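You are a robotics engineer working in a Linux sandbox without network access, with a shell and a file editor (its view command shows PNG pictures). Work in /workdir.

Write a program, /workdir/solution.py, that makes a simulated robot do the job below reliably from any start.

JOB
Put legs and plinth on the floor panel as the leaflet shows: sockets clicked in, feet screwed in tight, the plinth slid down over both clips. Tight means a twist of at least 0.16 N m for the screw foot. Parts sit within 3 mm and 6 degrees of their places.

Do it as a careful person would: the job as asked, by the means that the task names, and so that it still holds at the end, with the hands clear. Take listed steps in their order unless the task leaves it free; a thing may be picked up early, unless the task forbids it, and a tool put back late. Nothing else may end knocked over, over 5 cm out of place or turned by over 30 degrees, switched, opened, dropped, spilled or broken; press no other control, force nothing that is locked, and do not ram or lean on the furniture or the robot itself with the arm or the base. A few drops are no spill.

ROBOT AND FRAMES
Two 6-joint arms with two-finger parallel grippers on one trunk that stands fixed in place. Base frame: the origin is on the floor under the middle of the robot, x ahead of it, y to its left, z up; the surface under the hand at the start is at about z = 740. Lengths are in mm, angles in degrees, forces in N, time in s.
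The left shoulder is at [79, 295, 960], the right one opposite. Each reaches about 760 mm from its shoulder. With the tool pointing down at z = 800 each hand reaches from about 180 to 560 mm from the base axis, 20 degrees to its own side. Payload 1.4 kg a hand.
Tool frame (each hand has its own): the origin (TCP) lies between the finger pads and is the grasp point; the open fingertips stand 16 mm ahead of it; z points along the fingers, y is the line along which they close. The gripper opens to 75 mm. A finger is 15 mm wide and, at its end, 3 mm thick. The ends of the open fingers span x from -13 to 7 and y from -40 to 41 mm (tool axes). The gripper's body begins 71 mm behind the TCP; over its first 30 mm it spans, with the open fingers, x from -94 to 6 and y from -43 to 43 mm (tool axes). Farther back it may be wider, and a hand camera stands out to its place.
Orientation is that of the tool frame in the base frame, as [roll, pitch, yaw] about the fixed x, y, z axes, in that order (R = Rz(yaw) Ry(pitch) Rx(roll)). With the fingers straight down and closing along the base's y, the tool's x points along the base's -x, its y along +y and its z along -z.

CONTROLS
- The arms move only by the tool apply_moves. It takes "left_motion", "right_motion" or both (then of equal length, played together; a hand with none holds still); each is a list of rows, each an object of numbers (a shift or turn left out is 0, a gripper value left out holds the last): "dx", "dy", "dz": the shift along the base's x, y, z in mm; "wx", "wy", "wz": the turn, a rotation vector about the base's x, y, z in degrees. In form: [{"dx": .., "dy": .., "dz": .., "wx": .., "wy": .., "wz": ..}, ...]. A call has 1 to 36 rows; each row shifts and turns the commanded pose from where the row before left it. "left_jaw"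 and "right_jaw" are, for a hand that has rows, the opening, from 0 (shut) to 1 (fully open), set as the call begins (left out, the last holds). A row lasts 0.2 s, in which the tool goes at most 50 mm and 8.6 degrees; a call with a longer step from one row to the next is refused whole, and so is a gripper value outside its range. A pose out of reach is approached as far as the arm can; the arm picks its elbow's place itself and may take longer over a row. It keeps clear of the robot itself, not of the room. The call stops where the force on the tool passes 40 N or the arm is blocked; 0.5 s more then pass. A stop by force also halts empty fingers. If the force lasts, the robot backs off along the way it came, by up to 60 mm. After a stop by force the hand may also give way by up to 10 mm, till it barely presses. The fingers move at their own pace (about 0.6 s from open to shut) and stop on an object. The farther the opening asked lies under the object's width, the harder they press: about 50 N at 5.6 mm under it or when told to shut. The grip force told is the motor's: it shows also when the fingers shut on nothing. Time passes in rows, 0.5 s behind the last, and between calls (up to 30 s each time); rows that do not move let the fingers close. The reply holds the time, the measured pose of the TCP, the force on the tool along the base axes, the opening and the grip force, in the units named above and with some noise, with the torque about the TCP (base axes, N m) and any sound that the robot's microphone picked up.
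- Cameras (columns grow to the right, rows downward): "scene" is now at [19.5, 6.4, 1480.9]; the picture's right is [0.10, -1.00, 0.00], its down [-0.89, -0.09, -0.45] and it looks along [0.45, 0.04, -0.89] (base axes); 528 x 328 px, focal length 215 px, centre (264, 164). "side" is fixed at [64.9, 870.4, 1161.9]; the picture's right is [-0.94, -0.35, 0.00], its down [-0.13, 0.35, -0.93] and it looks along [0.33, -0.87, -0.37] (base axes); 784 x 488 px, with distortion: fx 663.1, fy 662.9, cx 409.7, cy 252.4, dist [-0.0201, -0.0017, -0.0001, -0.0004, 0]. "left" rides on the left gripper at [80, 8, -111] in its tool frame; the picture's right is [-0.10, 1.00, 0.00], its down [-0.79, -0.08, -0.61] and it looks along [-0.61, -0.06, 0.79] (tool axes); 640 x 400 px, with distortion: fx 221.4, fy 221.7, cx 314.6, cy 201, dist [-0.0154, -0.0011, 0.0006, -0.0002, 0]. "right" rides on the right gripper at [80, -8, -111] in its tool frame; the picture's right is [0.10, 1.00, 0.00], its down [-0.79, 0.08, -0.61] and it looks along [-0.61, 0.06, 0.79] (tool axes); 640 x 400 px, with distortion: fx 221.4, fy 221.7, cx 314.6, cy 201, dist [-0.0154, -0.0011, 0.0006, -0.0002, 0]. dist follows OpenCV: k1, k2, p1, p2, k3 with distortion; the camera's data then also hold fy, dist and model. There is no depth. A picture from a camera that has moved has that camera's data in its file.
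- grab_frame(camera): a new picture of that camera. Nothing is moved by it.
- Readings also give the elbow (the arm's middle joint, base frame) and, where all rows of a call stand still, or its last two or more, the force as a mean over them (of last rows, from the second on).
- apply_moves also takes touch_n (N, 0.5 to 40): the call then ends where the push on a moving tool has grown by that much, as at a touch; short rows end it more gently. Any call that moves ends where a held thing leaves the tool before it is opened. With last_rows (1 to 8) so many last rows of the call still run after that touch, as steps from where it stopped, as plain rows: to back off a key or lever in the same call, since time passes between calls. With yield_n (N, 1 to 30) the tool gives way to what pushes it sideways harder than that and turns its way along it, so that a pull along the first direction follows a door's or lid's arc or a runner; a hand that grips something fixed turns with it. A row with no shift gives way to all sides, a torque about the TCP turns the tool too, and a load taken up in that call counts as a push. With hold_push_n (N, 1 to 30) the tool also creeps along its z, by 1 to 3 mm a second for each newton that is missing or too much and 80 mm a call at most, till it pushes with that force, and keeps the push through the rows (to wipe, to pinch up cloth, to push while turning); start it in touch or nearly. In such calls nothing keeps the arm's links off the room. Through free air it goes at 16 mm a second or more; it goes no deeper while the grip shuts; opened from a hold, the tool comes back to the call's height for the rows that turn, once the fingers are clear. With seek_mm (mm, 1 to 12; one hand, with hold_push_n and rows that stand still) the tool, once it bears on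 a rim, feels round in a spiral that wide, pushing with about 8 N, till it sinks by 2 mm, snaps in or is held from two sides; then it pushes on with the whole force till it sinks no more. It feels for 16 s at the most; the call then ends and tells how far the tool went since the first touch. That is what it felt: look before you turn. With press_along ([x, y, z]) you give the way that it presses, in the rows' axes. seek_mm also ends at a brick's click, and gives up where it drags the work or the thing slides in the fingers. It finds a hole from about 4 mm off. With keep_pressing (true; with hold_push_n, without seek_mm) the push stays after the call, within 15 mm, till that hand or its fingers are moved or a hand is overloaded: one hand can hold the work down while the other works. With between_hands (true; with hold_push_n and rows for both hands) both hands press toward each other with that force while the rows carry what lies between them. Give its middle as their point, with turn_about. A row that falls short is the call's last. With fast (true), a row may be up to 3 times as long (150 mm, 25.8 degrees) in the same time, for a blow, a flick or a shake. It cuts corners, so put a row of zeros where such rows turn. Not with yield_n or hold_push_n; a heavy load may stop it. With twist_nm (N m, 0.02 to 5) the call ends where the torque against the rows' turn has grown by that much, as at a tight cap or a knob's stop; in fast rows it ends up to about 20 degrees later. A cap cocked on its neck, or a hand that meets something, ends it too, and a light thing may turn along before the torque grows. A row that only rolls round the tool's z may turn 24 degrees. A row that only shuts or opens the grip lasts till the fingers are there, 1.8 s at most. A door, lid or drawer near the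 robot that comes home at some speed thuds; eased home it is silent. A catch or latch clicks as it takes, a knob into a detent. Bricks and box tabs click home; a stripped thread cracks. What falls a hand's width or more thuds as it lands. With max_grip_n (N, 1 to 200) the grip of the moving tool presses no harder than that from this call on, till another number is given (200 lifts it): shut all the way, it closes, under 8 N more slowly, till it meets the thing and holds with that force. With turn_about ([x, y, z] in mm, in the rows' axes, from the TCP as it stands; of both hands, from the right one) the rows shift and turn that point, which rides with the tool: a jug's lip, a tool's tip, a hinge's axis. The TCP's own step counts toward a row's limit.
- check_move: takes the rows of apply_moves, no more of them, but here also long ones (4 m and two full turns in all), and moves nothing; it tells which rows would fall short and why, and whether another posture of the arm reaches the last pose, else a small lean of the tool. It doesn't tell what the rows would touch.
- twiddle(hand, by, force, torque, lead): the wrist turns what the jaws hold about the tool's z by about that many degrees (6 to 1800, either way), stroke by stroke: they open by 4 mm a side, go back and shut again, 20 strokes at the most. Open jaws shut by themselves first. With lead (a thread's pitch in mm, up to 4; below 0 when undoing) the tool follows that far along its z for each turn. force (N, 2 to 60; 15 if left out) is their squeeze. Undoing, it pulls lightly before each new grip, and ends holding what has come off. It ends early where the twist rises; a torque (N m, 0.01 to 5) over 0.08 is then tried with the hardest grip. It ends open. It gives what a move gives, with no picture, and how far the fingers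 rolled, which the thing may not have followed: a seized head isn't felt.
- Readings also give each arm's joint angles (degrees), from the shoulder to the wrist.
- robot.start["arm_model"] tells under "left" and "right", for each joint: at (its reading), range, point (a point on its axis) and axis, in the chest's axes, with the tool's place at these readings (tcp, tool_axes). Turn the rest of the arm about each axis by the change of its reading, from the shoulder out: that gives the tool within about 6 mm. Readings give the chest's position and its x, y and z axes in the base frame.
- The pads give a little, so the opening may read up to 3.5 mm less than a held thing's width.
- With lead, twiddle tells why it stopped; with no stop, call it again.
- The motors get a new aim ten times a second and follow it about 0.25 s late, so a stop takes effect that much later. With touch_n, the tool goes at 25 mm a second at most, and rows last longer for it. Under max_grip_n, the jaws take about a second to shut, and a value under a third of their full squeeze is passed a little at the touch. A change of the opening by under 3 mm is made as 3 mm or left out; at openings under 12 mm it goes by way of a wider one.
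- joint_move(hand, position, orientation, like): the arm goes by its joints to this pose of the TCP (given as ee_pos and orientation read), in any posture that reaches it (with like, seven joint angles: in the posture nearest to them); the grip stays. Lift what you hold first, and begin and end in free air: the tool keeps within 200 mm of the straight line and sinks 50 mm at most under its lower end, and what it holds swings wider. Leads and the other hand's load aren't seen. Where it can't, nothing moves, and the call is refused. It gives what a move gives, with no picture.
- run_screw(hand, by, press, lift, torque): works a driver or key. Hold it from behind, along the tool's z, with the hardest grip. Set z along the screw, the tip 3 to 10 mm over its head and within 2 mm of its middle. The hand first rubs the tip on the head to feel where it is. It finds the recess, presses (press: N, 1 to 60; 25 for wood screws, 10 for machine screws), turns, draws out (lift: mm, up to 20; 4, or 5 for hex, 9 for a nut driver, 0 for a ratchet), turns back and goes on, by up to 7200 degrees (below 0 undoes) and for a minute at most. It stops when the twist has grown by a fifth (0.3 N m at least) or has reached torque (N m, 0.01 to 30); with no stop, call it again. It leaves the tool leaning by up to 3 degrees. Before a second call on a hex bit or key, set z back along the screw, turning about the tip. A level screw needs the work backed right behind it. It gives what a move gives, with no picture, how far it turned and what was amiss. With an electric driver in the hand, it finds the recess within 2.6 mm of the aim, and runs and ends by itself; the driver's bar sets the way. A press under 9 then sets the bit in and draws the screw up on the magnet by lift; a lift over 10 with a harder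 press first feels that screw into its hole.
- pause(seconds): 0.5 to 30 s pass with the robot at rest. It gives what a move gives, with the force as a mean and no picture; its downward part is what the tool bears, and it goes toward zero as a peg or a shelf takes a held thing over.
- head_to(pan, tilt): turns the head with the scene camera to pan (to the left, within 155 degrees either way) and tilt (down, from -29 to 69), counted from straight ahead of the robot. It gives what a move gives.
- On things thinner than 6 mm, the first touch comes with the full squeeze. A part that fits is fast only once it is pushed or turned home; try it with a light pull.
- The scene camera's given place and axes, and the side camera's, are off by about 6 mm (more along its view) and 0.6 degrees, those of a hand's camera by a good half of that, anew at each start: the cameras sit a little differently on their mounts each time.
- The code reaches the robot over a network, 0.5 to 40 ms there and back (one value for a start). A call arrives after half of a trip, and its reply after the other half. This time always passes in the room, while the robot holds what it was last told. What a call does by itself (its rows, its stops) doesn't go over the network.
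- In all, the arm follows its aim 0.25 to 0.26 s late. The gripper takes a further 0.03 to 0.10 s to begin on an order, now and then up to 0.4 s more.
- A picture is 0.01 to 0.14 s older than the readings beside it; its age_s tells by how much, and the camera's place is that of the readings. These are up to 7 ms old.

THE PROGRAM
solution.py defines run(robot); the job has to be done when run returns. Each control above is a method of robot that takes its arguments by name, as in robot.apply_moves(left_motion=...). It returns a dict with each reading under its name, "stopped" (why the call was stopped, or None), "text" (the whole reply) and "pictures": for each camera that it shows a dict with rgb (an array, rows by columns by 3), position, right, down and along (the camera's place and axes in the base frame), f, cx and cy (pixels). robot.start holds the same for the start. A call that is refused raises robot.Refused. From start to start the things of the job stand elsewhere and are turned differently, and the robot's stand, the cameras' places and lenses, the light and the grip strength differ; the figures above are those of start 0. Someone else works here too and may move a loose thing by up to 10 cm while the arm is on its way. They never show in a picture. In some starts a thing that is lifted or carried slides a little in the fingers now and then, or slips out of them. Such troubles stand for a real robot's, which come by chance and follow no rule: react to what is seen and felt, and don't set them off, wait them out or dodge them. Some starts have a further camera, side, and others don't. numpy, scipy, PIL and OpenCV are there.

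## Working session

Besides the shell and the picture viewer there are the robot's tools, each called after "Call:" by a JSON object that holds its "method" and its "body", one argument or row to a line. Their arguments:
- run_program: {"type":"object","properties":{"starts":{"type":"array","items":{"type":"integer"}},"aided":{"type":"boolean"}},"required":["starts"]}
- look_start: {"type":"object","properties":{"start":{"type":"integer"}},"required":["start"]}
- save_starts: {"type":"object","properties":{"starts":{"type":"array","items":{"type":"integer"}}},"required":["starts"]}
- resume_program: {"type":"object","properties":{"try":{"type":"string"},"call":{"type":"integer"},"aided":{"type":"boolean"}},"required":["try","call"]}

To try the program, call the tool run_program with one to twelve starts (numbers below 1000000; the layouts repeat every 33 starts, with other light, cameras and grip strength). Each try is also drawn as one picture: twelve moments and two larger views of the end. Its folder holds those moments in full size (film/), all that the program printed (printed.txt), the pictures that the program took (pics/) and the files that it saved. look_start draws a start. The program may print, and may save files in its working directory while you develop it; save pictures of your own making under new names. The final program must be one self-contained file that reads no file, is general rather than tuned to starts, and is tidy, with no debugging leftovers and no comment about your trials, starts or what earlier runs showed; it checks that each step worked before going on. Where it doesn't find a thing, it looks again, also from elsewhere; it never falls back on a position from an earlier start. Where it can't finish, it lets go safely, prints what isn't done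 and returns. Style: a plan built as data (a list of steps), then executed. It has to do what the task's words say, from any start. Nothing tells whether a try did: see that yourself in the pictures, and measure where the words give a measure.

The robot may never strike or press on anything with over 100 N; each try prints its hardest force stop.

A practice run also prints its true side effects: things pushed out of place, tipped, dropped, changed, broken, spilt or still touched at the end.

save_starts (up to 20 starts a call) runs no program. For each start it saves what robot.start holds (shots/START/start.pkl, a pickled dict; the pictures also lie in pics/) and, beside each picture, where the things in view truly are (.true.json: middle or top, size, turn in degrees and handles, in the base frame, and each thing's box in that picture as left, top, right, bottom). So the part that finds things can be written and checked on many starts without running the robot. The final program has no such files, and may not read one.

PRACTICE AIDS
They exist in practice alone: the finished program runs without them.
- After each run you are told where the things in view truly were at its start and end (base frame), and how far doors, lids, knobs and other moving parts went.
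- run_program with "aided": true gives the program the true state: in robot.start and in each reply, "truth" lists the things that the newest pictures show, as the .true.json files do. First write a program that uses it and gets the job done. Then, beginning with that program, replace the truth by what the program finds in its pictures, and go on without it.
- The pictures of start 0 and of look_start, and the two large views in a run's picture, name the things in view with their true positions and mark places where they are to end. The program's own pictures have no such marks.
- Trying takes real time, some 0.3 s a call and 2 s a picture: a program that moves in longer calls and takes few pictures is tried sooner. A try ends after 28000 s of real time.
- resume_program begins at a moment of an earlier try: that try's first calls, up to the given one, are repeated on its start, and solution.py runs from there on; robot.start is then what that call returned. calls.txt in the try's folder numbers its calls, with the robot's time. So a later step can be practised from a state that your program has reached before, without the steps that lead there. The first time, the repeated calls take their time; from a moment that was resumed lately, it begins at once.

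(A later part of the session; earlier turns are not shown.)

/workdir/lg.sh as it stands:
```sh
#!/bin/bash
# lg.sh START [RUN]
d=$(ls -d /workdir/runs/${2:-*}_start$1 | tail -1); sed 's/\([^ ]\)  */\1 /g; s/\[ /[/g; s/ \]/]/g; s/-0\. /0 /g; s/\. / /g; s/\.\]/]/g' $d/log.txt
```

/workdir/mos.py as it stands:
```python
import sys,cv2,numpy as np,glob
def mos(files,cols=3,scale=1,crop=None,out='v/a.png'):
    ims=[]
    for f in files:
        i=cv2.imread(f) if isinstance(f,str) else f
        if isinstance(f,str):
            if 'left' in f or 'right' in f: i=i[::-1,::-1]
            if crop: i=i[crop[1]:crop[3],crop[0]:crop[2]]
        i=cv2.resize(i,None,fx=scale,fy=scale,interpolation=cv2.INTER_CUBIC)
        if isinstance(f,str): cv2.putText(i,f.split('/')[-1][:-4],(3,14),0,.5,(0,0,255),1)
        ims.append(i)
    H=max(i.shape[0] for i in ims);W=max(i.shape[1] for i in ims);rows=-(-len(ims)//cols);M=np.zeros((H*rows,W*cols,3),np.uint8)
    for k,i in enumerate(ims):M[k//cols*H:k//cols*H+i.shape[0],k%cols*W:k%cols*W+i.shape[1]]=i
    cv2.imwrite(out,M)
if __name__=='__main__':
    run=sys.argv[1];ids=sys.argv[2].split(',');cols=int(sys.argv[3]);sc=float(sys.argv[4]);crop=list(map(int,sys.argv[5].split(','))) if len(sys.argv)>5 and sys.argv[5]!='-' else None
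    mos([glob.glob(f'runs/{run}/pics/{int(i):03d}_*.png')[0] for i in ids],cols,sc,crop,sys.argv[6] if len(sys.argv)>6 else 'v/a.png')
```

```bash
cd /workdir; cat src/70_holding.py src/75_fitting.py
```

```text
# ---------------------------------------------------------------- holding a part

NO_FORCE = np.zeros(3)


class Hold:
    """A part in a hand. inside is its pose in the tool's frame; caught, it is in its place and can't be carried off."""

    def __init__(self, bench, part, move):
        self.bench, self.arm, self.part, self.width = bench, move.arm, part, move.width
        self.source, inside = part.place, inverse(self.arm.tool) @ part.place
        self.inside = shifted(inside, (0, -(inside @ move.grasp)[1, 3], 0))
        self.trim, self.caught = np.zeros(6), False

    @property
    def place(self):
        return self.arm.tool @ self.inside

    @property
    def firm(self):
        return -5.5 < self.arm.opening - self.width < 4

    def height_over(self, seat):
        return self.place[2, 3] - seat[2, 3]

    def joints_at(self, places):
        return self.arm.build.joints(places @ inverse(self.inside))

    def aim_for(self, place, force=NO_FORCE):
        """The aim that brings the part to a place, bears its weight and has it push with a force."""
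        kind, joints = self.part.kind, self.joints_at(place)
        return joints + self.trim + self.arm.build.strain(joints, carry(place, kind.middle), force + UP * kind.weight)

    def play(self, path, **options):
        self.arm.play(path, **options)
        if not self.firm:
            raise Setback(f"the {self.part.kind.name} has slipped from the fingers")

    def carry_to(self, place):
        self.trim = np.zeros(6)
        load = carry(self.inside, self.part.kind.shape.points[::5])
        self.play(route(self.arm, self.aim_for(place), self.bench.obstacles(self.part), self.width, load))

    def glide(self, place, force=NO_FORCE, mm=8):
        """Move the part straight to a place."""
        count = rows_needed(self.place, place, mm, 4)
        path = self.joints_at(np.r_[[self.place], between(self.place, place, count)])
        leads = np.linspace(self.arm.aim - path[0], self.aim_for(place, force) - path[-1], count + 1)
        self.play(eased(self.arm.aim, (path + leads)[1:]))

    def settle(self, place):
        self.arm.settle(place @ inverse(self.inside), tries=2)
        self.trim = self.trim + self.arm.aim - self.aim_for(place)

    def stir(self, place, force, swings):
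        """Push the part toward a place while it swings to and fro by each of the steps in turn."""
        steps = np.concatenate([np.outer(np.sin(np.arange(1, 9) * np.pi / 4), swing) for swing in swings])
        shares = np.minimum(np.arange(1, len(steps) + 1) / 3, 1)
        middles = self.arm.aim + np.outer(shares, self.aim_for(place, force) - self.arm.aim)
        self.play(middles + self.joints_at(nudged(place, steps)) - self.joints_at(place))

    def look(self, spread=1.0, watcher=None):
        """Find how the part lies in the fingers, by the hand's own camera or the other's. Gives the picture."""
        kind, view = self.part.kind, (watcher or self.arm).look()
        if watcher:
            self.play([self.arm.aim])
            view.covers.append((hand_shape(round(self.width)), self.arm.tool))
        tool, place = self.arm.tool, self.place
        lever = place[:3, 3] - carry(tool, (0, 0, 8))
        for width in (spread, 3):
            slack = width * np.array((3, 3, 3, 1, 2, 1) if kind is PLINTHS else (3, 1.5, 3, 2, 7, 6))
            fit = locate(kind.shape, place, [view], doubt(slack, tool, lever), self.bench.things(self.part), int(15 + 20 * width))
            if fit.support > 0.45:
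                break
        if fit.support < 0.3:
            raise Setback(f"the {kind.name} can't be made out in the fingers")
        self.inside = inverse(tool) @ fit.place
        return view

    def sight(self, slot, seat, spread=1.0, watcher=None):
        """Measure the part and the panel in one picture. Gives the seat as it is seen there."""
        view = self.look(spread, watcher)
        self.part.place = self.place
        return slot.nearest(self.bench.measure_panel(view), seat)

    def let_go(self, lift=PICK_LIFT):
        arm = self.arm
        arm.relax()
        self.part.place = self.place
        arm.set_fingers(opening_for(self.width))
        self.bench.hold = None
        withdraw(arm, lift)


def withdraw(arm, lift=PICK_LIFT):
    """Take open fingers up and away from what is between them."""
    tool = arm.aimed
    path = arm.build.joints(np.r_[between(tool, raised(tool, lift), math.ceil(lift / 12)), [hover_of(tool, lift)]])
    reachable = list(itertools.takewhile(lambda joints: joint_room(joints) > 0, path))
    arm.play(eased(arm.aim, reachable or [arm.aim]))


def come_over(bench, part, move, ends):
    """Bring a hand over a part and look at it, till the grasp that suits what is seen is at hand."""
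    for _ in range(4):
        arm, tool = move.arm, part.place @ move.grasp
        bench.park(bench.other(arm))
        bench.go(arm, arm.build.joints(hover_of(tool, PICK_LIFT)), opening_for(move.width))
        if not bench.confirm(part, [arm.look()]):
            raise Setback(f"the {part.kind.name} isn't where it was")
        seen = part.place @ move.grasp
        cost = crowding(arm, seen[None], np.array([move.width]), PICK_LIFT, bench.obstacles(part))[0]
        if np.abs(step_to(tool, seen)).max() < 6 and np.isfinite(cost):
            return move
        move = bench.plan_move(part, ends)
        if move is None:
            break
    raise Setback(f"no sure grasp on the {part.kind.name} was found")


def take(bench, part, move):
    """Come down on a part from over it, and grip it."""
    arm, tool = move.arm, part.place @ move.grasp
    arm.line(raised(tool, PICK_LIFT))
    arm.line(raised(tool, 2), 10)
    if np.linalg.norm(step_to(arm.tool, tool)[:3]) < 9:
        arm.settle(tool)
    if np.linalg.norm(step_to(arm.tool, tool)[:3]) > 4:
        tips = carry(arm.tool, np.concatenate(both_fingers(np.array([[1, 1.5, 16]]), arm.opening)))
        bench.bumps += [(BUMP, pose(tip)) for tip in tips]
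        withdraw(arm)
        raise Setback(f"something is in the fingers' way to the {part.kind.name}")
    arm.set_fingers(0, max_grip_n=200)
    hold = Hold(bench, part, move)
    if not hold.firm:
        arm.set_fingers(opening_for(move.width))
        withdraw(arm)
        raise Setback(f"the {part.kind.name} wasn't gripped as meant")
    bench.hold = hold
    return hold


def lift_off(hold):
    hold.glide(raised(hold.place, PICK_LIFT), mm=10)
    hold.look()
    hold.part.place = hold.place


def set_down(hold, place):
    """Stand the part at a place, let go, and see how it has come to rest."""
    hold.carry_to(raised(place, PICK_LIFT))
    with contextlib.suppress(Setback):
        hold.look(0.5)
    hold.glide(raised(place, 8))
    hold.settle(raised(place, 8))
    hold.glide(raised(place, -1), -UP * 2, mm=4)
    hold.let_go()
    if not hold.bench.confirm(hold.part, [hold.arm.look()], spread=2):
        raise Setback(f"the {hold.part.kind.name} didn't stay where it was set down")


def fetch(bench, part, move, ends, slot=None):
    """Take a part, changing the grasp on the way as needed. Gives the hold and the end that it suits."""
    for _ in range(4):
        move = come_over(bench, part, move, ends)
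        hold = take(bench, part, move)
        if move.last and slot and slot.has_entered(bench.panel, part.place):
            return hold, move.goal
        lift_off(hold)
        move = bench.plan_move(part, ends) or move
        if move.last:
            return hold, move.goal
        set_down(hold, move.goal)
        move = bench.plan_move(part, ends)
        if move is None:
            break
    raise Setback(f"no way was found to bring the {part.kind.name} to its place")


def put_aside(bench, part):
    """Move a loose part to where it is out of the way."""
    ends = bench.resting_sites(part)
    move = bench.plan_move(part, ends, regrasp=False)
    if move is None:
        raise Setback(f"no way was found to put the {part.kind.name} aside")
    set_down(*fetch(bench, part, move, ends))
# ---------------------------------------------------------------- putting parts in

SEARCHES = {  # how far a part swings sideways (mm) and is turned (degrees) in each round of feeling for the way in
    SOCKETS: ((6, 0), (8, 0), (10, 0), (10, 3), (10, -3), (12, 0), (12, 5), (12, -5)),
    TUBES: ((6, 0), (7, 8), (7, -8), (8, 0), (7, 16), (7, -16), (7, 24), (7, -24), (9, 4), (9, -4)),
    CLIPS: ((6, 0), (8, 0), (10, 0), (10, 0), (12, 0), (12, 0), (14, 0)),
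    FEET: ((6, 0), (8, 0), (10, 0), (10, 0), (12, 0), (12, 0)),
}
SHAKES = ((2, 0), (3, 5), (4, 8), (7, 8), (12, 5))  # push (N) and swing (mm) for a part that sticks on its way down
PRESSES = (8, 14, 19, 23, 27, 31, 35, 38)
MOST_LAG = 135  # the robot takes an arm that trails its aim by much more for blocked
PANEL_WITHIN, PANEL_DRAWN_TO = 445, 420


def choose_part(bench, slot):
    """The loose part that is easiest to bring to a slot, its first move, and the ways that it may end."""
    kind = slot.kind
    parts = [part for part in bench.loose if part.kind is kind and slot.has_entered(bench.panel, part.place)]
    if not parts:
        parts, slot.turned = [part for part in bench.loose if part.kind is kind], 0
    ends = [Site(place, kind.entry + 20, pressed=kind is SOCKETS) for place in slot.poses(bench.panel)]
    if not parts:
        raise Setback(f"no {kind.name} was found")
    for regrasp in (False, True):
        options = [(part, bench.plan_move(part, ends, regrasp)) for part in parts]
        options = sorted((option for option in options if option[1]), key=lambda option: option[1].cost)
        if options and (regrasp or options[0][1].cost < 2 * REGRASP_COST):
            return *options[0], ends
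    raise Setback(f"no way was found to bring a {kind.name} to its place")


def cross(radius, direction):
    return [np.r_[turn(UP * angle)[:, 0] * radius, 0, 0, 0] for angle in (direction, direction + 90)]


def feel_way_in(hold, slot, seat):
    """Rest the part on what takes it and stir it about till it drops in. Gives the seat as it was felt."""
    entry = slot.kind.entry
    inside = entry - (9 if slot.kind is TUBES else 3)  # a tube also sinks a little when its flats don't match
    hold.carry_to(raised(seat, entry + 18))
    for _ in range(3):
        seat = hold.sight(slot, seat)
        hold.glide(raised(seat, entry + 7), mm=6)
        seat = hold.sight(slot, seat, 0.4)
        hold.settle(raised(seat, entry + 4))
        hold.glide(raised(seat, entry - 3), -UP * 2.5, mm=3)
        for count, (radius, yaw) in enumerate(SEARCHES[slot.kind]):
            height = hold.height_over(seat)
            if height < inside:
                break
            hold.stir(raised(seat, min(entry, height) - 3) @ yawed(yaw), -UP * 3, cross(radius, 34 * count))
        seat = hold.sight(slot, seat, 0.4)
        step = step_to(seat, hold.place)
        if step[2] < inside + 1 and np.hypot(*step[:2]) < 4 and tilt_of(hold.place) < 5:
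            return nudged(seat, step * (1, 1, 0, 0, 0, slot.kind is not CLIPS))
        hold.glide(raised(hold.place, entry + 18 - step[2]))
    raise Setback(f"{slot.name} didn't find its way in")


def work_down(hold, seat, sideways=NO_FORCE):
    """Slide a part down to its seat, shaking it the harder the more it sticks. Tells whether it got there."""
    along, across, about = np.r_[seat[:3, 0], 0, 0, 0], np.r_[seat[:3, 1], 0, 0, 0], np.r_[0, 0, 0, UP]
    ways = {PLINTHS: (along, along), TUBES: (along, across, about)}.get(hold.part.kind, (along, across))
    level = 0
    for _ in range(25):
        (push, swing), height = SHAKES[level], hold.height_over(seat)
        lower, force = raised(seat, max(height - 14, -1)), sideways - UP * push
        if swing:
            hold.stir(lower, force, swing * np.array(ways))
        else:
            hold.glide(lower, force, mm=5)
        level += hold.height_over(seat) > height - 2
        if hold.height_over(seat) < 1 or level == len(SHAKES) or (level > 1 and hold.height_over(seat) < 2.5):
            break
    return hold.height_over(seat) < 2.5


def true_up(hold, slot, seat, watcher=None):
    """Shift and turn a part that has play in its seat till it is seen in the middle of that."""
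    for _ in range(4):
        seat = hold.sight(slot, seat, 0.4, watcher)
        step = step_to(hold.place, seat) * ((1, 1, 0, 0, 0, 0) if watcher else (0, 0, 0, 0, 0, 1))
        if np.linalg.norm(step) < 1.5:
            break
        step = np.clip(step, -5, 5)
        hold.play([hold.arm.aim + hold.joints_at(nudged(hold.place, step)) - hold.joints_at(hold.place)] * 2)
    return seat


def click_in(hold, slot, seat):
    """Press a socket ever harder till it snaps home. Tells whether it is in."""
    arm, start = hold.arm, hold.arm.joints
    strain = arm.build.strain(start, hold.place[:3, 3], -UP)
    for force in PRESSES:
        before = arm.aim
        path = joint_path(arm, [before, start + strain * force], 12, 3)
        path = path[np.linalg.norm(arm.build.tool(path)[:, :3, 3] - arm.tool[:3, 3], axis=1) < MOST_LAG]
        arm.sounds.clear()
        try:
            hold.play(path)
        except Stopped:
            break
        if arm.sounds:
            break
    snapped = any("snap" in sound for sound in arm.sounds)
    arm.relax()
    seat = hold.sight(slot, seat, 0.4)
    return hold.height_over(seat) < (3.5 if snapped else 1.2)


def leave_in(hold, slot, watcher=None):
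    """Let go of a part in its slot, and see that it stays as it should."""
    bench, part = hold.bench, hold.part
    hold.let_go(slot.kind.entry + 20)
    bench.loose.remove(part)
    slot.part = part
    bench.check(slot, watcher or hold.arm)


def put_in(bench, slot):
    hold, seat = fetch(bench, *choose_part(bench, slot), slot)
    if not slot.has_entered(bench.panel, hold.place):
        seat = feel_way_in(hold, slot, seat)
    hold.caught = True
    if slot.kind is SOCKETS:
        slot.fast = click_in(hold, slot, seat)
        if not slot.fast:
            raise Setback(f"{slot.name} didn't click in")
    else:
        work_down(hold, seat)
    if slot.kind is CLIPS:
        true_up(hold, slot, seat)
    leave_in(hold, slot)


def hang_plinth(bench, slot):
    """Set the plinth's face against the clips' tabs and slide it down, while the other hand's camera watches."""
    hold, seat = fetch(bench, *choose_part(bench, slot), slot)
    watcher, out, entry = bench.other(hold.arm), seat[:3, 1], slot.kind.entry
    if not slot.has_entered(bench.panel, hold.place):
        hold.carry_to(shifted(seat, UP * (entry + 23) + out * 14))
    hold.part.place = hold.place
    bench.watch(watcher, carry(seat, box((-149, -105, 105, 149), (0,), (0, 30, 70))), -out)
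    for _ in range(3):
        for gap, spread in ((14, 1), (4, 0.5)) if not slot.has_entered(bench.panel, hold.place) else ():
            seat = hold.sight(slot, seat, spread, watcher)
            hold.glide(shifted(seat, UP * entry + out * gap), mm=5)
            hold.settle(shifted(seat, UP * entry + out * gap))
        hold.glide(shifted(seat, UP * min(entry, hold.height_over(seat)) - out * 1.5), -out * 2.5, mm=3)
        if work_down(hold, shifted(seat, -out * 1.5), -out * 2):
            hold.glide(seat, -UP * 2, mm=3)
            seat = true_up(hold, slot, seat, watcher)
            hold.caught = slot.holds(seat, hold.place, leeway=1.3)
            if hold.caught:
                return leave_in(hold, slot, watcher)
        hold.stir(raised(seat, entry), NO_FORCE, [np.r_[seat[:3, 0] * 5, 0, 0, 0]] * 2)
        hold.glide(shifted(seat, UP * (entry + 23) + out * 14))
    raise Setback("the plinth didn't slide down over the clips")


def draw_panel_near(bench, slot):
    """Slide the panel toward the robot by a socket that is fast in it, so that the far legs can be pressed."""
    part = slot.part
    goal = shifted(part.place, (PANEL_DRAWN_TO - bench.panel[0, 3], 0, 0))
    ends = [Site(goal, PICK_LIFT, pressed=True)]
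    move = bench.plan_move(part, ends, regrasp=False)
    if move is None:
        raise Setback("no grasp was found by which to draw the panel nearer")
    hold = take(bench, part, come_over(bench, part, move, ends))
    hold.caught, start = True, hold.place
    goal = shifted(start, goal[:3, 3] - part.place[:3, 3])
    for place in [*between(start, goal, rows_needed(start, goal, 12, 5)), goal, goal]:
        aim = hold.arm.aim + hold.joints_at(nudged(hold.place, np.clip(step_to(hold.place, place), -15, 15))) - hold.arm.joints
        if np.linalg.norm(step_to(hold.arm.tool, hold.arm.build.tool(aim))[:3]) < MOST_LAG / 1.5:
            hold.play(joint_path(hold.arm, [hold.arm.aim, aim], 5, 2))
    hold.arm.relax()
    bench.move_panel(hold.place @ inverse(start) @ bench.panel)
    hold.let_go()
    bench.surveyed = False
```

```bash
cd /workdir; cat src/78_screwing.py src/80_plan.py harness.py dbg.py dev.py
```

```text
# ---------------------------------------------------------------- screwing feet tight

LONGEST_STROKE, TURN_PER_ROW = 200, 16
FREE_TURN = THREAD_TURN - 60
LIGHT_GRIP, FIRM_GRIP = 10, 30  # N: with either, the fingers slip before the panel would turn along
SNUG, TIGHT = 0.12, 0.42  # N m
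DISC_WIDTH, DISC_OPENING = 54, 66


def disc_grasps(foot, pitch, yaws):
    """Tool poses with the fingertips on the rim of the disc of a foot whose origin is at that point."""
    point = foot + UP * (FOOT_HEIGHT - DISC + 3.5)
    return np.array([tool for tool, _, _ in grasps_at(point, DISC_WIDTH, 16, yaws, (pitch,), corner=5)])


@dataclass
class Stroke:
    """A hand's clockwise turn about a foot's axis, from the first yaw to the last."""

    arm: Arm
    pitch: float
    first: float
    last: float

    @property
    def yaw(self):
        middle = (self.first + self.last) / 2
        return middle + wrapped(heading(self.arm.tool[:, 1]) - 90 - middle)

    def aims(self, foot, end, push=0.0, sink=0.0):
        count = 1 + max(1, math.ceil(abs(end - self.yaw) / TURN_PER_ROW))
        tools = disc_grasps(foot, self.pitch, np.linspace(self.yaw, end, count))
        path = self.arm.build.joints(shifted(tools, np.linspace(0, -sink * UP, count)))
        return np.array([joints + self.arm.build.strain(joints, foot, -UP * push) for joints in path])

    def sweep(self, aims, opening, wait, **options):
        self.arm.play(np.r_[[aims[0]] * wait, eased(aims[0], aims[1:])], opening, fast=True, **options)

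    def go_back(self, foot):
        self.sweep(self.aims(foot, self.first), DISC_OPENING, 2)

    def spin(self, foot, angle):
        """Turn the foot quickly by that angle, following it down its thread."""
        sink = THREAD_LENGTH * angle / THREAD_TURN
        self.sweep(self.aims(foot, self.yaw - angle, 1.5, sink), 0, 4, max_grip_n=LIGHT_GRIP)

    def pull(self, foot):
        """Turn in small steps till the stroke ends or the twist is well over what is asked. Tells whether it is."""
        arm = self.arm
        arm.set_fingers(0, max_grip_n=FIRM_GRIP)
        for _ in range(LONGEST_STROKE // 6):
            before, after = self.aims(foot, self.yaw - (12 if arm.torque[2] < SNUG else 4))
            arm.play([arm.aim + (after - before) * share for share in (0.5, 1, 1)])
            if arm.torque[2] > TIGHT or self.yaw < self.last + 6 or abs(arm.opening - DISC_WIDTH) > 5:
                break
        return arm.torque[2] > TIGHT


def choose_stroke(bench, slot):
    yaws, options = np.arange(270, -271, -10), []
    foot = carry(bench.panel, (*slot.spot, FEET.seat - THREAD_LENGTH))
    obstacles = bench.obstacles(slot.part)
    for arm, pitch in itertools.product(bench.arms, range(-20, 51, 10)):
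        tools = disc_grasps(foot, pitch, yaws)
        costs = reach_costs(arm, tools, Site(pose(foot)))
        some = np.isfinite(costs)
        costs[some] += crowding(arm, tools[some], np.full(some.sum(), DISC_WIDTH), PICK_LIFT, obstacles)
        for length in range(3, LONGEST_STROKE // 10 + 1):
            means = np.lib.stride_tricks.sliding_window_view(costs, length + 1).mean(1)
            first = means.argmin()
            stroke = Stroke(arm, pitch, yaws[first], yaws[first + length])
            options.append((means[first] + abs(pitch + 5) / 20 + 60 / length, stroke))
    cost, stroke = min(options, key=lambda option: option[0])
    if np.isinf(cost):
        raise Setback(f"{slot.name} can't be turned from anywhere")
    return stroke


def tighten(bench, slot):
    """Turn a foot stroke by stroke: quickly while it is sure to run free, then feeling for the twist."""
    stroke, part = choose_stroke(bench, slot), slot.part
    arm, sweep = stroke.arm, stroke.first - stroke.last
    bench.park(bench.other(arm))
    hover = hover_of(disc_grasps(part.place[:3, 3], stroke.pitch, [stroke.first])[0], PICK_LIFT)
    bench.go(arm, arm.build.joints(hover), DISC_OPENING)
    view = arm.look()
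    bench.measure_panel(view)
    if not bench.confirm(part, [view]) or not slot.has_entered(bench.panel, part.place):
        bench.unseat(slot)
        raise Setback(f"{slot.name} isn't in its tube")
    axis = part.place[:2, 3]

    def foot():
        return np.r_[axis, slot.poses(bench.panel)[0][2, 3]]

    tool = disc_grasps(foot(), stroke.pitch, [stroke.first])[0]
    arm.line(raised(tool, PICK_LIFT))
    arm.line(tool, 10)
    arm.settle(tool)
    for _ in range(math.ceil(1.5 * THREAD_TURN / sweep) + 2):
        angle = min(sweep, FREE_TURN - slot.turned)
        if angle > 0:
            stroke.spin(foot(), angle)
            slot.turned += angle
        if slot.turned >= FREE_TURN and stroke.yaw > stroke.last + 20:
            slot.fast = stroke.pull(foot())
        if slot.fast or abs(arm.opening - DISC_WIDTH) > 5:
            break
        stroke.go_back(foot())
    part.place = pose(foot())
    arm.relax()
    arm.set_fingers(DISC_OPENING)
    withdraw(arm)
    if not slot.fast:
        raise Setback(f"{slot.name} didn't get tight")
    bench.check(slot, arm)
# ---------------------------------------------------------------- the plan

MOST_SETBACKS, MOST_SETBACKS_A_STEP = 24, 7


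@dataclass
class Step:
    name: str
    done: Callable[[], bool]
    do: Callable[[], None]
    setbacks: int = 0


def free_hands(bench):
    """Let go of what is held: where it is if it is caught there or has gone, else where it can stand."""
    hold = bench.hold
    if hold is None:
        return
    hold.arm.relax()
    if hold.caught or not hold.firm:
        return hold.let_go()
    hold.part.place = hold.place
    withdraw(hold.arm, 20)
    move = bench.plan_move(hold.part, bench.resting_sites(hold.part), regrasp=False)
    set_down(hold, move.goal if move else hold.source)


def take_stock(bench):
    free_hands(bench)
    bench.survey()


def steps_for(bench, slot):
    steps = [
        Step(f"make room for {slot.name}", lambda: slot.part or not bench.in_the_way(slot),
             lambda: put_aside(bench, bench.in_the_way(slot)[0])),
        Step(f"put in {slot.name}", lambda: slot.part,
             lambda: (hang_plinth if slot.kind is PLINTHS else put_in)(bench, slot)),
    ]
    if slot.kind is FEET:
        steps.append(Step(f"screw {slot.name} tight", lambda: slot.fast, lambda: tighten(bench, slot)))
    return steps


def assembly_steps(bench):
    """The leaflet's steps: sockets (the nearest first), tubes, clips, plinth, feet."""
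    first, *sockets = sorted(bench.slots[:SOCKETS.count], key=lambda slot: slot.poses(bench.panel)[0][0, 3])
    return [
        *steps_for(bench, first),
        Step("draw the panel within reach", lambda: bench.panel[0, 3] < PANEL_WITHIN or all(s.part for s in sockets),
             lambda: draw_panel_near(bench, first)),
        *(step for slot in sockets + bench.slots[SOCKETS.count:] for step in steps_for(bench, slot)),
        Step("look the work over", lambda: bench.inspected, bench.inspect),
    ]


def execute(bench, plan):
    """Do the first step that isn't done, again and again. Tells whether all have got done."""
    for _ in range(3 * len(plan) + 3 * MOST_SETBACKS):
        step = next((step for step in plan if not step.done()), None)
        if step is None:
            return True
        if step.setbacks >= MOST_SETBACKS_A_STEP or bench.setbacks >= MOST_SETBACKS:
            break
        try:
            step.do()
        except (Setback, bench.robot.Refused) as trouble:
            print(f"{step.name}: {trouble}")
            step.setbacks, bench.setbacks, bench.surveyed = step.setbacks + 1, bench.setbacks + 1, False
    return False


def stand_clear(bench):
    for action in (free_hands, free_hands, lambda _: bench.hold and bench.hold.let_go(),
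                   *(functools.partial(Bench.park, arm=arm, wary=True) for arm in bench.arms * 2)):
        with contextlib.suppress(Setback, bench.robot.Refused):
            action(bench)


def run(robot):
    bench = Bench(robot)
    plan = [Step("find the panel and the parts", lambda: bench.surveyed, lambda: take_stock(bench))]
    if execute(bench, plan):
        plan += assembly_steps(bench)
        execute(bench, plan)
    stand_clear(bench)
    undone = [slot.name for slot in bench.slots if not slot.done]
    print(f"Not done: {', '.join(undone)}." if undone else "All parts are in place.")
import os, pickle, threading, time, traceback, sys, io
np.set_printoptions(precision=1, suppress=True, linewidth=200)
def watchdog(sec):
    t = threading.Timer(sec, lambda: os._exit(3)); t.daemon = True; t.start()
LOGF = []
def log(*a):
    if not LOGF: LOGF.append(open('log.txt', 'w'))
    print(*a, file=LOGF[0], flush=True)
class Spy:
    """counts calls; keeps truth"""
    def __init__(s, r): s.r = r; s.start = r.start; s.Refused = r.Refused; s.n = 0; s.pic = 0; s.t = 0; s.truth = list(r.start.get('truth') or []); s.calls = open('trace.txt', 'w')
    def __getattr__(s, k):
        f = getattr(s.r, k)
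        def g(**a):
            try: d = f(**a)
            except s.Refused as e: s.n += 1; log('REFUSED', k, e); raise
            s.n += 1; s.t = d.get('time', s.t)
            if d.get('truth'): s.truth = d['truth']
            h = 'left' if 'left_motion' in a else 'right'
            if k == 'apply_moves':
                print(s.n, s.t, h[0], len(a[h + '_motion']), {x: round(y, 2) for x, y in a.items() if 'motion' not in x} or '', d[h + '_ee_pos'], 'F', d[h + '_force'], 'T', d[h + '_torque'], 'o', d[h + '_opening'], d.get('heard') or '', d['stopped'] or '', file=s.calls, flush=True)
            if d.get('stopped') or d.get('heard'): log(f'   !! #{s.n}', d.get('stopped'), d.get('heard'))
            if 'out of reach' in d.get('text', ''): log(f'   !! #{s.n}', [l for l in d['text'].split('\n') if 'reach' in l][0][:300])
            return d
        return g
G = globals(); SPY = []; DEPTH = [0]; VIEWS = []
NAMED = ['SOCKETS', 'TUBES', 'CLIPS', 'FEET', 'PLINTHS', 'BUMP']
CLASSES = ['Bench', 'Arm', 'Build', 'Part', 'Slot', 'Hold']
class P(pickle.Pickler):
    def persistent_id(s, o):
        if isinstance(o, Spy): return 'robot'
        if isinstance(o, (Kind, Shape)): return [n for n in NAMED if G[n] is o][0]
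        if isinstance(o, type) and o.__name__ in CLASSES: return o.__name__
class U(pickle.Unpickler):
    def persistent_load(s, n): return SPY[0] if n == 'robot' else G[n]
def checkpoint(bench):
    for a in bench.arms: a.reply = {k: v for k, v in a.reply.items() if k != 'pictures'}
    P(open(f'cp{SPY[0].n}.pkl', 'wb')).dump(bench)
def brief(x):
    if isinstance(x, np.ndarray) and x.shape == (4, 4): return f'<{x[:3, 3].round(1)} y{heading(x[:, 0]):.0f} t{tilt_of(x):.0f}>'
    if isinstance(x, Part): return f'{x.kind.name}{brief(x.place)}'
    if isinstance(x, (Slot, Arm)): return x.name
    if isinstance(x, Move):
        return f'Move({x.cost:.1f} {x.arm.name} w{x.width:.0f} at goal {turn_of(x.goal @ x.grasp @ DOWN).round()} {brief(x.goal)} {"last" if x.last else "rest"})'
    if isinstance(x, Fit): return f'Fit({x.support:.2f} n{x.seen:.0f})'
    if isinstance(x, Stroke): return f'Stroke({x.arm.name} {x.pitch} {x.first} {x.last})'
    if isinstance(x, (tuple, list)): return ' '.join(map(brief, x[:3])) if len(x) < 4 else ''
    if isinstance(x, (bool, np.bool_)) or x is None: return str(x)
    if isinstance(x, (float, int)): return f'{x:.1f}'
    return ''
def truth_near(kind, place):
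    c = [t for t in SPY[0].truth if t['name'].endswith(kind.name)]
    if not c: return ''
    m = carry(place, kind.middle); t = min(c, key=lambda t: np.linalg.norm(np.array(t['centre']) - m))
    return f'TRUE d{(m - t["centre"]).round()} y{t["yaw"]:.0f} t{t["tilt"]}'
def trace(owner, name, post=None, pre=False):
    f = owner[name] if isinstance(owner, dict) else getattr(owner, name)
    def g(*a, **k):
        ind = ' ' * DEPTH[0]; t = time.time()
        if pre: log(f'{ind}{name}(', *filter(None, map(brief, a)), f') #{SPY[0].n}'); DEPTH[0] += 1
        try: r = f(*a, **k)
        finally: DEPTH[0] -= pre
        if post: log(f'{ind}{name} #{SPY[0].n}', post(r, *a), *([f'({time.time() - t:.0f}s)'] if time.time() - t > 6 else []))
        return r
    if isinstance(owner, dict): owner[name] = g
    else: setattr(owner, name, g)
FITS = []
_locate = locate
def locate(shape, guess, *a, **k):
    f = _locate(shape, guess, *a, **k); FITS.append((shape, f, step_to(guess, f.place))); return f
def fits():
    s = ' '.join(f'{"" if sh in [k.shape for k in KINDS] else "P"}{f.support:.2f}/{f.seen:.0f}{d.round().astype(int)}'.replace('  ', ' ').replace('[ ', '[') for sh, f, d in FITS[-4:]); FITS.clear(); return s
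_look = Arm.look
def look(arm):
    v = _look(arm); VIEWS.append((arm.name, SPY[0].n, v.joints, v.opening)); return v
Arm.look = look
def state(h, seat): return f'e{step_to(seat, h.place).round(1)} F{h.arm.force}'
for n in ('put_in', 'hang_plinth', 'tighten', 'draw_panel_near', 'put_aside', 'free_hands', 'set_down'): trace(G, n, pre=True)
trace(G, 'choose_part', lambda r, *a: brief(r[:2]))
trace(G, 'choose_stroke', lambda r, *a: brief(r))
trace(G, 'take', lambda h, b, p, m: f'o{h.arm.opening} e{step_to(p.place @ m.grasp, h.arm.tool).round(1)} tool {turn_of(h.arm.tool @ DOWN).round()}')
trace(G, 'lift_off', lambda r, h: fits() + ' ' + truth_near(h.part.kind, h.place))
trace(G, 'work_down', lambda r, h, seat, *a: f'{r} ' + state(h, seat))
trace(G, 'click_in', lambda r, h, slot, seat: f'{r}')
trace(Hold, 'stir', lambda r, h, place, f, sw: f'{np.linalg.norm(sw[0]):.0f} ' + state(h, place))
trace(Hold, 'sight', lambda seat, h, *a: fits() + ' ' + state(h, seat))
trace(Stroke, 'spin', lambda r, s, foot, sink: f'o{s.arm.opening} F{s.arm.force} T{s.arm.torque[2]:.2f}')
trace(Stroke, 'pull', lambda r, s, foot: f'{r} yaw {s.yaw:.0f} F{s.arm.force} T{s.arm.torque[2]:.2f}')
trace(Bench, 'confirm', lambda r, b, p, *a: f'{r} {brief(p)} {fits()} ' + truth_near(p.kind, p.place))
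trace(Bench, 'sits', lambda r, b, s, v, panel, l: f'{r} {s.name} {fits()} ' + truth_near(s.kind, s.nearest(panel, s.part.place)))
trace(Bench, 'plan_move', lambda r, b, p, *a: brief(r))
trace(Bench, 'calibrate', lambda r, b: brief(b.panel))
trace(Bench, 'survey', lambda r, b: f'panel {brief(b.panel)} missing {[(k.name, n) for k, n in b.missing().items()]}' + ''.join('\n      ' + brief(p) for p in b.loose))
_Step = Step
def Step(name, done, do):
    def do2():
        log(f'== {name} #{SPY[0].n} t={SPY[0].t} real={time.time() - T0:.0f}'); checkpoint(BENCH[0])
        if any(name.startswith(s) for s in STOP_AT) or time.time() - T0 > LIMIT or BENCH[0].setbacks >= MAXSET: raise KeyboardInterrupt
        try: do()
        except Setback as e: log('SETBACK', e); raise
    return _Step(name, done, do2)
_Bench = Bench; BENCH = []; T0 = time.time(); RESUME = None; STOP_AT = (); LIMIT = 4200; MAXSET = 8
_run = run
def run(robot):
    watchdog(9000); SPY.append(Spy(robot)); spy = SPY[0]
    def make(_):
        if RESUME:
            G['Bench'] = _Bench; BENCH.append(U(open(f'/workdir/runs/{RESUME[0]}/cp{RESUME[1]}.pkl', 'rb')).load()); spy.n = RESUME[1]
        else: G['Bench'] = _Bench; BENCH.append(_Bench(spy))
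        return BENCH[0]
    G['Bench'] = make
    try: _run(spy)
    except KeyboardInterrupt: pass
    except Exception: log(traceback.format_exc()); print('CRASH', traceback.format_exc()[-300:])
    log(f'END #{spy.n} t={spy.t} real={time.time() - T0:.0f}')
    pickle.dump(dict(views=VIEWS, errors=[a.build.errors for a in BENCH[0].arms], mounts=[a.build.stated_mount for a in BENCH[0].arms], white=[a.white for a in BENCH[0].arms]), open('views.pkl', 'wb'))
import sys,os,glob,pickle,json
sys.path.insert(0,'/workdir')
import dev
from dev import *
import types
sys.modules.setdefault('solution',S)
class U(pickle.Unpickler):
    def persistent_load(s,n): return None if n=='robot' else getattr(S,n)
    def find_class(s,m,n): return getattr(S,n) if hasattr(S,n) and not m.startswith('numpy') else super().find_class(m,n)
def rundir(start,run='*'): return sorted(glob.glob(f'/workdir/runs/{run}_start{start}'))[-1].split('/')[-1]
def bench_at(run,n):
    cps=sorted(int(f.split('cp')[-1][:-4]) for f in glob.glob(f'/workdir/runs/{run}/cp*.pkl'))
    c=[k for k in cps if k<=n][-1]; return U(open(f'/workdir/runs/{run}/cp{c}.pkl','rb')).load()
def views(run,bench,lo=0,hi=10**9):
    st=pickle.load(open(f'/workdir/runs/{run}/views.pkl','rb')); N=[n for n,c in piclist(run) if c in('left','right')]
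    N=N[len(N)-len(st['views']):]; V={}
    for (h,n,q,o),k in zip(st['views'],N):
        if lo<=n<=hi:
            v=View(picture(run,k,h)); v.joints,v.opening,v.arm,v.n,v.k=q,o,bench.arms[h=='right'],n,k; V[n]=v.arm.place_camera(v)
    return V
def full(v,items,others=(),scale=1.5,gamma=.7):
    im=(255*(v.image[...,::-1]/255)**gamma).clip(0,255).astype(np.uint8); im=cv2.resize(im,None,fx=scale,fy=scale,interpolation=cv2.INTER_CUBIC)
    for s,T in items:
        for p in v.project(carry(T,s.points[v.open_edges(s,T,[o for o in others if o[1] is not T])])): cv2.circle(im,tuple(np.round((p+.5)*scale-.5).astype(int)),1,(0,0,255),-1)
    return np.ascontiguousarray(im[::-1,::-1])
import glob,pickle,sys,json,time,warnings
def load(upto='99'):
    g={'__name__':'sol'};import types;m=types.ModuleType('sol');sys.modules['sol']=m
    for f in sorted(glob.glob('/workdir/src/*.py')):
        if f.split('/')[-1][:2]<=upto: exec(compile(open(f).read(),f,'exec'),m.__dict__)
    return m
S=load();globals().update({k:v for k,v in S.__dict__.items() if not k.startswith('__')})
import numpy as np,cv2
np.set_printoptions(precision=2,suppress=True,linewidth=170)
from mos import mos
def draw(v,items,scale=3,pad=25,others=(),gamma=.7,size=None):
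    uv=np.concatenate([v.project(carry(T,s.points[v.open_edges(s,T,others)])) for s,T in items])
    if len(uv)==0: return np.zeros((50,50,3),np.uint8)
    a=np.maximum(uv.min(0)-pad,0).astype(int);b=(uv.max(0)+pad).astype(int)
    im=(255*(v.image[a[1]:b[1],a[0]:b[0],::-1]/255)**gamma).clip(0,255).astype(np.uint8)
    if size: scale=size/max(im.shape[:2])
    im=cv2.resize(im,None,fx=scale,fy=scale,interpolation=cv2.INTER_CUBIC)
    for p in ((uv-a+.5)*scale-.5): cv2.circle(im,(int(round(p[0])),int(round(p[1]))),1 if scale>2 else 0,(0,0,255),-1)
    return np.ascontiguousarray(im[::-1,::-1]) if v.image.shape[1]==640 else im
def picture(run,n,cam):
    d=json.load(open(f'/workdir/runs/{run}/pics/{n:03d}_{cam}.json'));d['rgb']=cv2.imread(f'/workdir/runs/{run}/pics/{n:03d}_{cam}.png')[...,::-1];return d
def load_run(run):
    import tr
    st=pickle.load(open(f'/workdir/runs/{run}/state.pkl','rb'))
    arms=[Arm.__new__(Arm),Arm.__new__(Arm)]
    for k,(a,n,s) in enumerate(zip(arms,('left','right'),(1,-1))):
        a.name,a.side=n,s;a.build=Build(s,st['mounts'][k],np.resize(np.r_[np.split(st['values'][:-3],2)[k],0,0,0,0],21))
    V=[]
    N=[n for n,c in piclist(run) if c in('left','right')]
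    if len(N)>len(st['views']): N=N[-len(st['views']):] if st['views'] else []
    for (h,_,q,o),n in zip(st['views'],N):
        v=View(picture(run,n,h));v.joints,v.opening,v.arm,v.n=q,o,arms[h=='right'],n;V.append(v.arm.place_camera(v))
    return arms,st,V
def piclist(run): return sorted((int(f.split('/')[-1].split('_')[0]),f.split('_')[-1][:-4]) for f in glob.glob(f'/workdir/runs/{run}/pics/*.png') if '/000_' not in f)
def more_views(run,arms,opening=75):
    V=[]
    for n,c in piclist(run):
        if c in('left','right'):
            a=arms[c=='right'];v=View(picture(run,n,c));v.joints=read_joints(a.side,v.stated@inverse(a.build.stated_mount));v.opening,v.arm,v.n=opening,a,n;V.append(a.place_camera(v))
    return V
def near(V,p,d=330): return [v for v in V if np.linalg.norm(v.camera[:3,3]-p)<d and v.inside(v.project(np.array(p,float))) and not v.hidden(np.array([p],float))[0]]
```

```bash
cd /workdir; ./lg.sh 0 | awk '/== put in clip 1/,/== put in the plinth/' | cut -c1-220 | head -70; ./lg.sh 0 | grep -m1 survey
```

```text
== put in clip 1 #402 t=794.4 real=1112
put_in( clip 1 ) #402
 plan_move #402 Move(13.2 right w42 at goal [-1 -40 -2] <[509.1 105.4 784] y-92 t0> last)
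 plan_move #402 Move(9.1 right w42 at goal [9 -34 27] <[509.1 105.4 784] y-92 t0> last)
 choose_part #402 clip<[523.2 -312.5 747.7] y-139 t14> Move(9.1 right w42 at goal [9 -34 27] <[509.1 105.4 784] y-92 t0> last)
 confirm #405 True clip<[524.1 -313.4 746.6] y-139 t14> 0.54/152[1 -1 -1 1 0 4] 0.54/149[1 -1 -1 0 0 3] 0.58/151[1 -1 -1 0 0 1] 0.61/143[1 -1 -1 -1 0 -2] TRUE d[8 5 -1] y41 t14
 take #409 o41.0 e[-0.8 -0.7 -2 -0.3 -0.1 -0.1] tool [-9 -21 -18]
 lift_off #411 0.64/114[1 0 0 0 0 0] TRUE d[9 5 -1] y41 t15
 plan_move #411 Move(5.4 right w42 at goal [9 -34 27] <[509.1 105.4 784] y-92 t0> last)
 sight #413 0.70/115[0 0 0 0 0 0] P0.65/308[-1 -1 -1 0 0 0] e[1.4 0.7 92 0.8 0.2 -0.3] F[-1.2 -1.1 0.2]
 sight #415 0.70/115[0 0 0 0 0 0] P0.65/288[0 0 0 0 0 0] e[1.3 -0.2 79.9 0.5 0 -0.2] F[0.4 0.3 0.1]
 sight #419 0.66/115[0 0 0 0 0 0] P0.68/256[-1 0 0 0 0 0] e[-0.3 -0.3 64.1 -0.3 0.1 -0.1] F[0.1 0.2 0]
 stir #421 5 e[4.1 4.4 12.9 1.1 -1.6 0.1] F[-1.8 -2.5 4.3] (11s)
 stir #422 8 e[1.3 1.7 10.6 0.3 -1.2 0.1] F[-1.6 -1 5.7] (12s)
 stir #423 8 e[0.8 2.3 13.6 0.4 -1.2 0.3] F[-4.4 -4.6 7.7] (12s)
 stir #424 8 e[1.9 1 12.6 0.3 -1.2 0.1] F[-0.7 -0.1 10.2] (11s)
 stir #425 5 e[-1 -0.5 2.6 -0.5 -0.6 0.5] F[-0.2 0 12.1] (11s)
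 stir #426 5 e[-5.9 -3.1 -33 -1.2 1.5 0.2] F[6.3 5 2.9] (10s)
 work_down #426 True e[-5.9 -3.1 -2.2 -1.2 1.5 0.2] F[6.3 5 2.9] (73s)
 sight #427 0.80/67[0 0 0 0 0 0] P0.66/221[-5 -4 -1 0 0 0] e[-0.6 -0.4 -0.4 -0.6 0.9 -0.5] F[6.3 5 2.9]
 sits #432 True clip 1 P0.63/281[3 2 -1 0 0 0] 0.67/52[0 1 -1 -1 0 0] TRUE d[8 7 -1] y87 t0
== put in clip 2 #432 t=857.7 real=1232
put_in( clip 2 ) #432
 plan_move #432 Move(7.0 right w42 at goal [-8 -29 -31] <[498.1 -106.6 784] y-92 t0> last)
 choose_part #432 clip<[511.6 -229.2 751.8] y-39 t22> Move(7.0 right w42 at goal [-8 -29 -31] <[498.1 -106.6 784] y-92 t0> last)
 confirm #435 False clip<[511.6 -229.2 751.8] y-39 t22> 0.18/146[2 5 1 0 1 -2] 0.22/139[2 4 1 1 1 1] 0.22/137[0 -7 -1 2 0 -1] 0.23/126[-1 -7 -1 1 0 -3] TRUE d[-5 8 4] y159 t17
SETBACK the clip isn't where it was
== find the panel and the parts #435 t=863.2 real=1237
free_hands( ) #435
sits #450 True clip 1 P0.71/1318[0 -1 0 0 0 0] 0.58/249[-1 0 1 -1 0 -1] TRUE d[8 6 0] y87 t0
sits #450 True tube 4 0.69/272[0 0 1 -1 0 0] TRUE d[6 4 -2] y-34 t1
sits #450 True tube 3 0.69/350[0 0 0 0 0 1] TRUE d[7 5 -0] y-151 t0
sits #450 True tube 2 0.60/309[0 1 0 0 0 0] TRUE d[6 5 -0] y-92 t0
confirm #475 True foot<[275 -216.3 750.4] y-148 t1> 0.75/279[0 -1 0 -1 0 0] TRUE d[7 7 0] y-90 t0
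confirm #475 True foot<[360.7 -215.7 749.9] y152 t2> 0.74/374[0 0 0 0 1 1] TRUE d[6 7 -0] y-90 t0
confirm #475 True foot<[318 -305.5 749.2] y75 t2> 0.65/319[1 0 0 0 0 0] TRUE d[6 7 0] y-83 t2
confirm #475 True clip<[523.1 -232.6 748.3] y-5 t20> 0.36/445[7 -1 0 -1 -1 -6] 0.34/447[5 -1 1 -1 0 -7] 0.33/411[2 0 1 1 5 1] 0.39/421[7 -1 1 1 -1 5] TRUE d[2 6 3] y159 t17
confirm #475 True foot<[419.8 -296.7 748.9] y111 t2> 0.71/393[1 1 -1 1 -1 -1] TRUE d[6 8 -0] y-173 t0
confirm #475 True plinth<[366.2 -392.6 749] y-180 t0> 0.63/1098[0 1 0 0 0 0] 0.60/1003[0 0 0 0 0 0] 0.58/1074[-1 0 0 0 0 0] 0.61/996[0 0 0 0 0 0] TRUE d[6 7 0] y0 t0
survey #475 panel <[421.1 -0.2 758] y-92 t0> missing []
      foot<[275 -216.3 750.4] y-148 t1>
      foot<[360.7 -215.7 749.9] y152 t2>
      foot<[318 -305.5 749.2] y75 t2>
      clip<[523.1 -232.6 748.3] y-5 t20>
      foot<[419.8 -296.7 748.9] y111 t2>
      plinth<[366.2 -392.6 749] y-180 t0> (69s)
== put in clip 2 #475 t=944.2 real=1306
put_in( clip 2 ) #475
 plan_move #475 Move(8.7 right w42 at goal [-11 -29 -41] <[497.4 -107.9 784] y-92 t0> last)
 choose_part #475 clip<[523.1 -232.6 748.3] y-5 t20> Move(8.7 right w42 at goal [-11 -29 -41] <[497.4 -107.9 784] y-92 t0> last)
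 confirm #478 True clip<[526.2 -231.6 746] y-37 t17> 0.54/147[3 1 -2 1 -3 1] 0.57/140[3 1 -2 1 -3 1] 0.61/131[3 1 -2 4 -3 9] 0.64/131[3 1 -2 0 -3 -1] TRUE d[9 6 -1] y159 t17
 plan_move #478 Move(7.4 right w42 at goal [-5 -25 -22] <[497.4 -107.9 784] y-92 t0> last)
 confirm #480 True clip<[526.7 -230.8 745.1] y-37 t16> 0.53/151[0 1 -1 1 -1 0] 0.54/146[0 1 -1 0 -1 0] 0.56/141[1 1 -1 0 -1 -1] 0.58/136[1 1 -1 0 -1 0] TRUE d[9 7 -2] y159 t17
 take #485 o40.9 e[0.2 0 -0.7 -0.2 0.2 -0.1] tool [12 -8 31]
 lift_off #487 0.55/138[0 0 0 0 0 3] TRUE d[10 7 -1] y159 t17
 plan_move #487 Move(3.7 right w42 at goal [-5 -25 -24] <[497.4 -107.9 784] y-92 t0> last)
 sight #489 0.58/137[0 0 0 0 -1 0] P0.66/353[0 1 0 0 0 0] e[1.2 -0.3 90.5 0.1 -0.7 -1.2] F[-0.6 0.3 -0.2]
 sight #491 0.59/137[0 0 0 0 0 0] P0.65/350[1 -1 1 0 0 0] e[1.1 1.2 80.8 0.3 0 -0.3] F[0.2 -0.5 0.3]
 stir #494 6 e[2.2 -1.2 2.6 0.1 -0.5 -0.1] F[0.9 0.6 4] (10s)
 stir #495 8 e[-2.4 -1.8 -11.5 0.1 1.5 -0.2] F[0.7 0.5 0] (11s)
 sight #496 0.65/88[0 0 0 0 0 1] P0.60/370[-1 0 0 0 0 0] e[-2 -3 54.4 -0.4 1.4 0.4] F[0.7 0.5 0]
 work_down #500 True e[2.2 1.5 -0.4 0.5 -0.1 -0.1] F[1.2 -0.2 2.5] (21s)
 sight #501 0.80/29[0 0 0 0 1 0] P0.61/285[1 0 1 0 0 0] e[0.2 -1.3 -0.7 1.1 0.4 0.1] F[1.2 -0.2 2.5]
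 sits #506 True clip 2 P0.63/380[-1 0 0 0 0 0] 0.62/34[0 0 -1 0 0 0] TRUE d[8 4 -0] y100 t0
== put in the plinth #506 t=1009.1 real=1397
survey #65 panel <[424.9 1.2 758] y-92 t0> missing []
```

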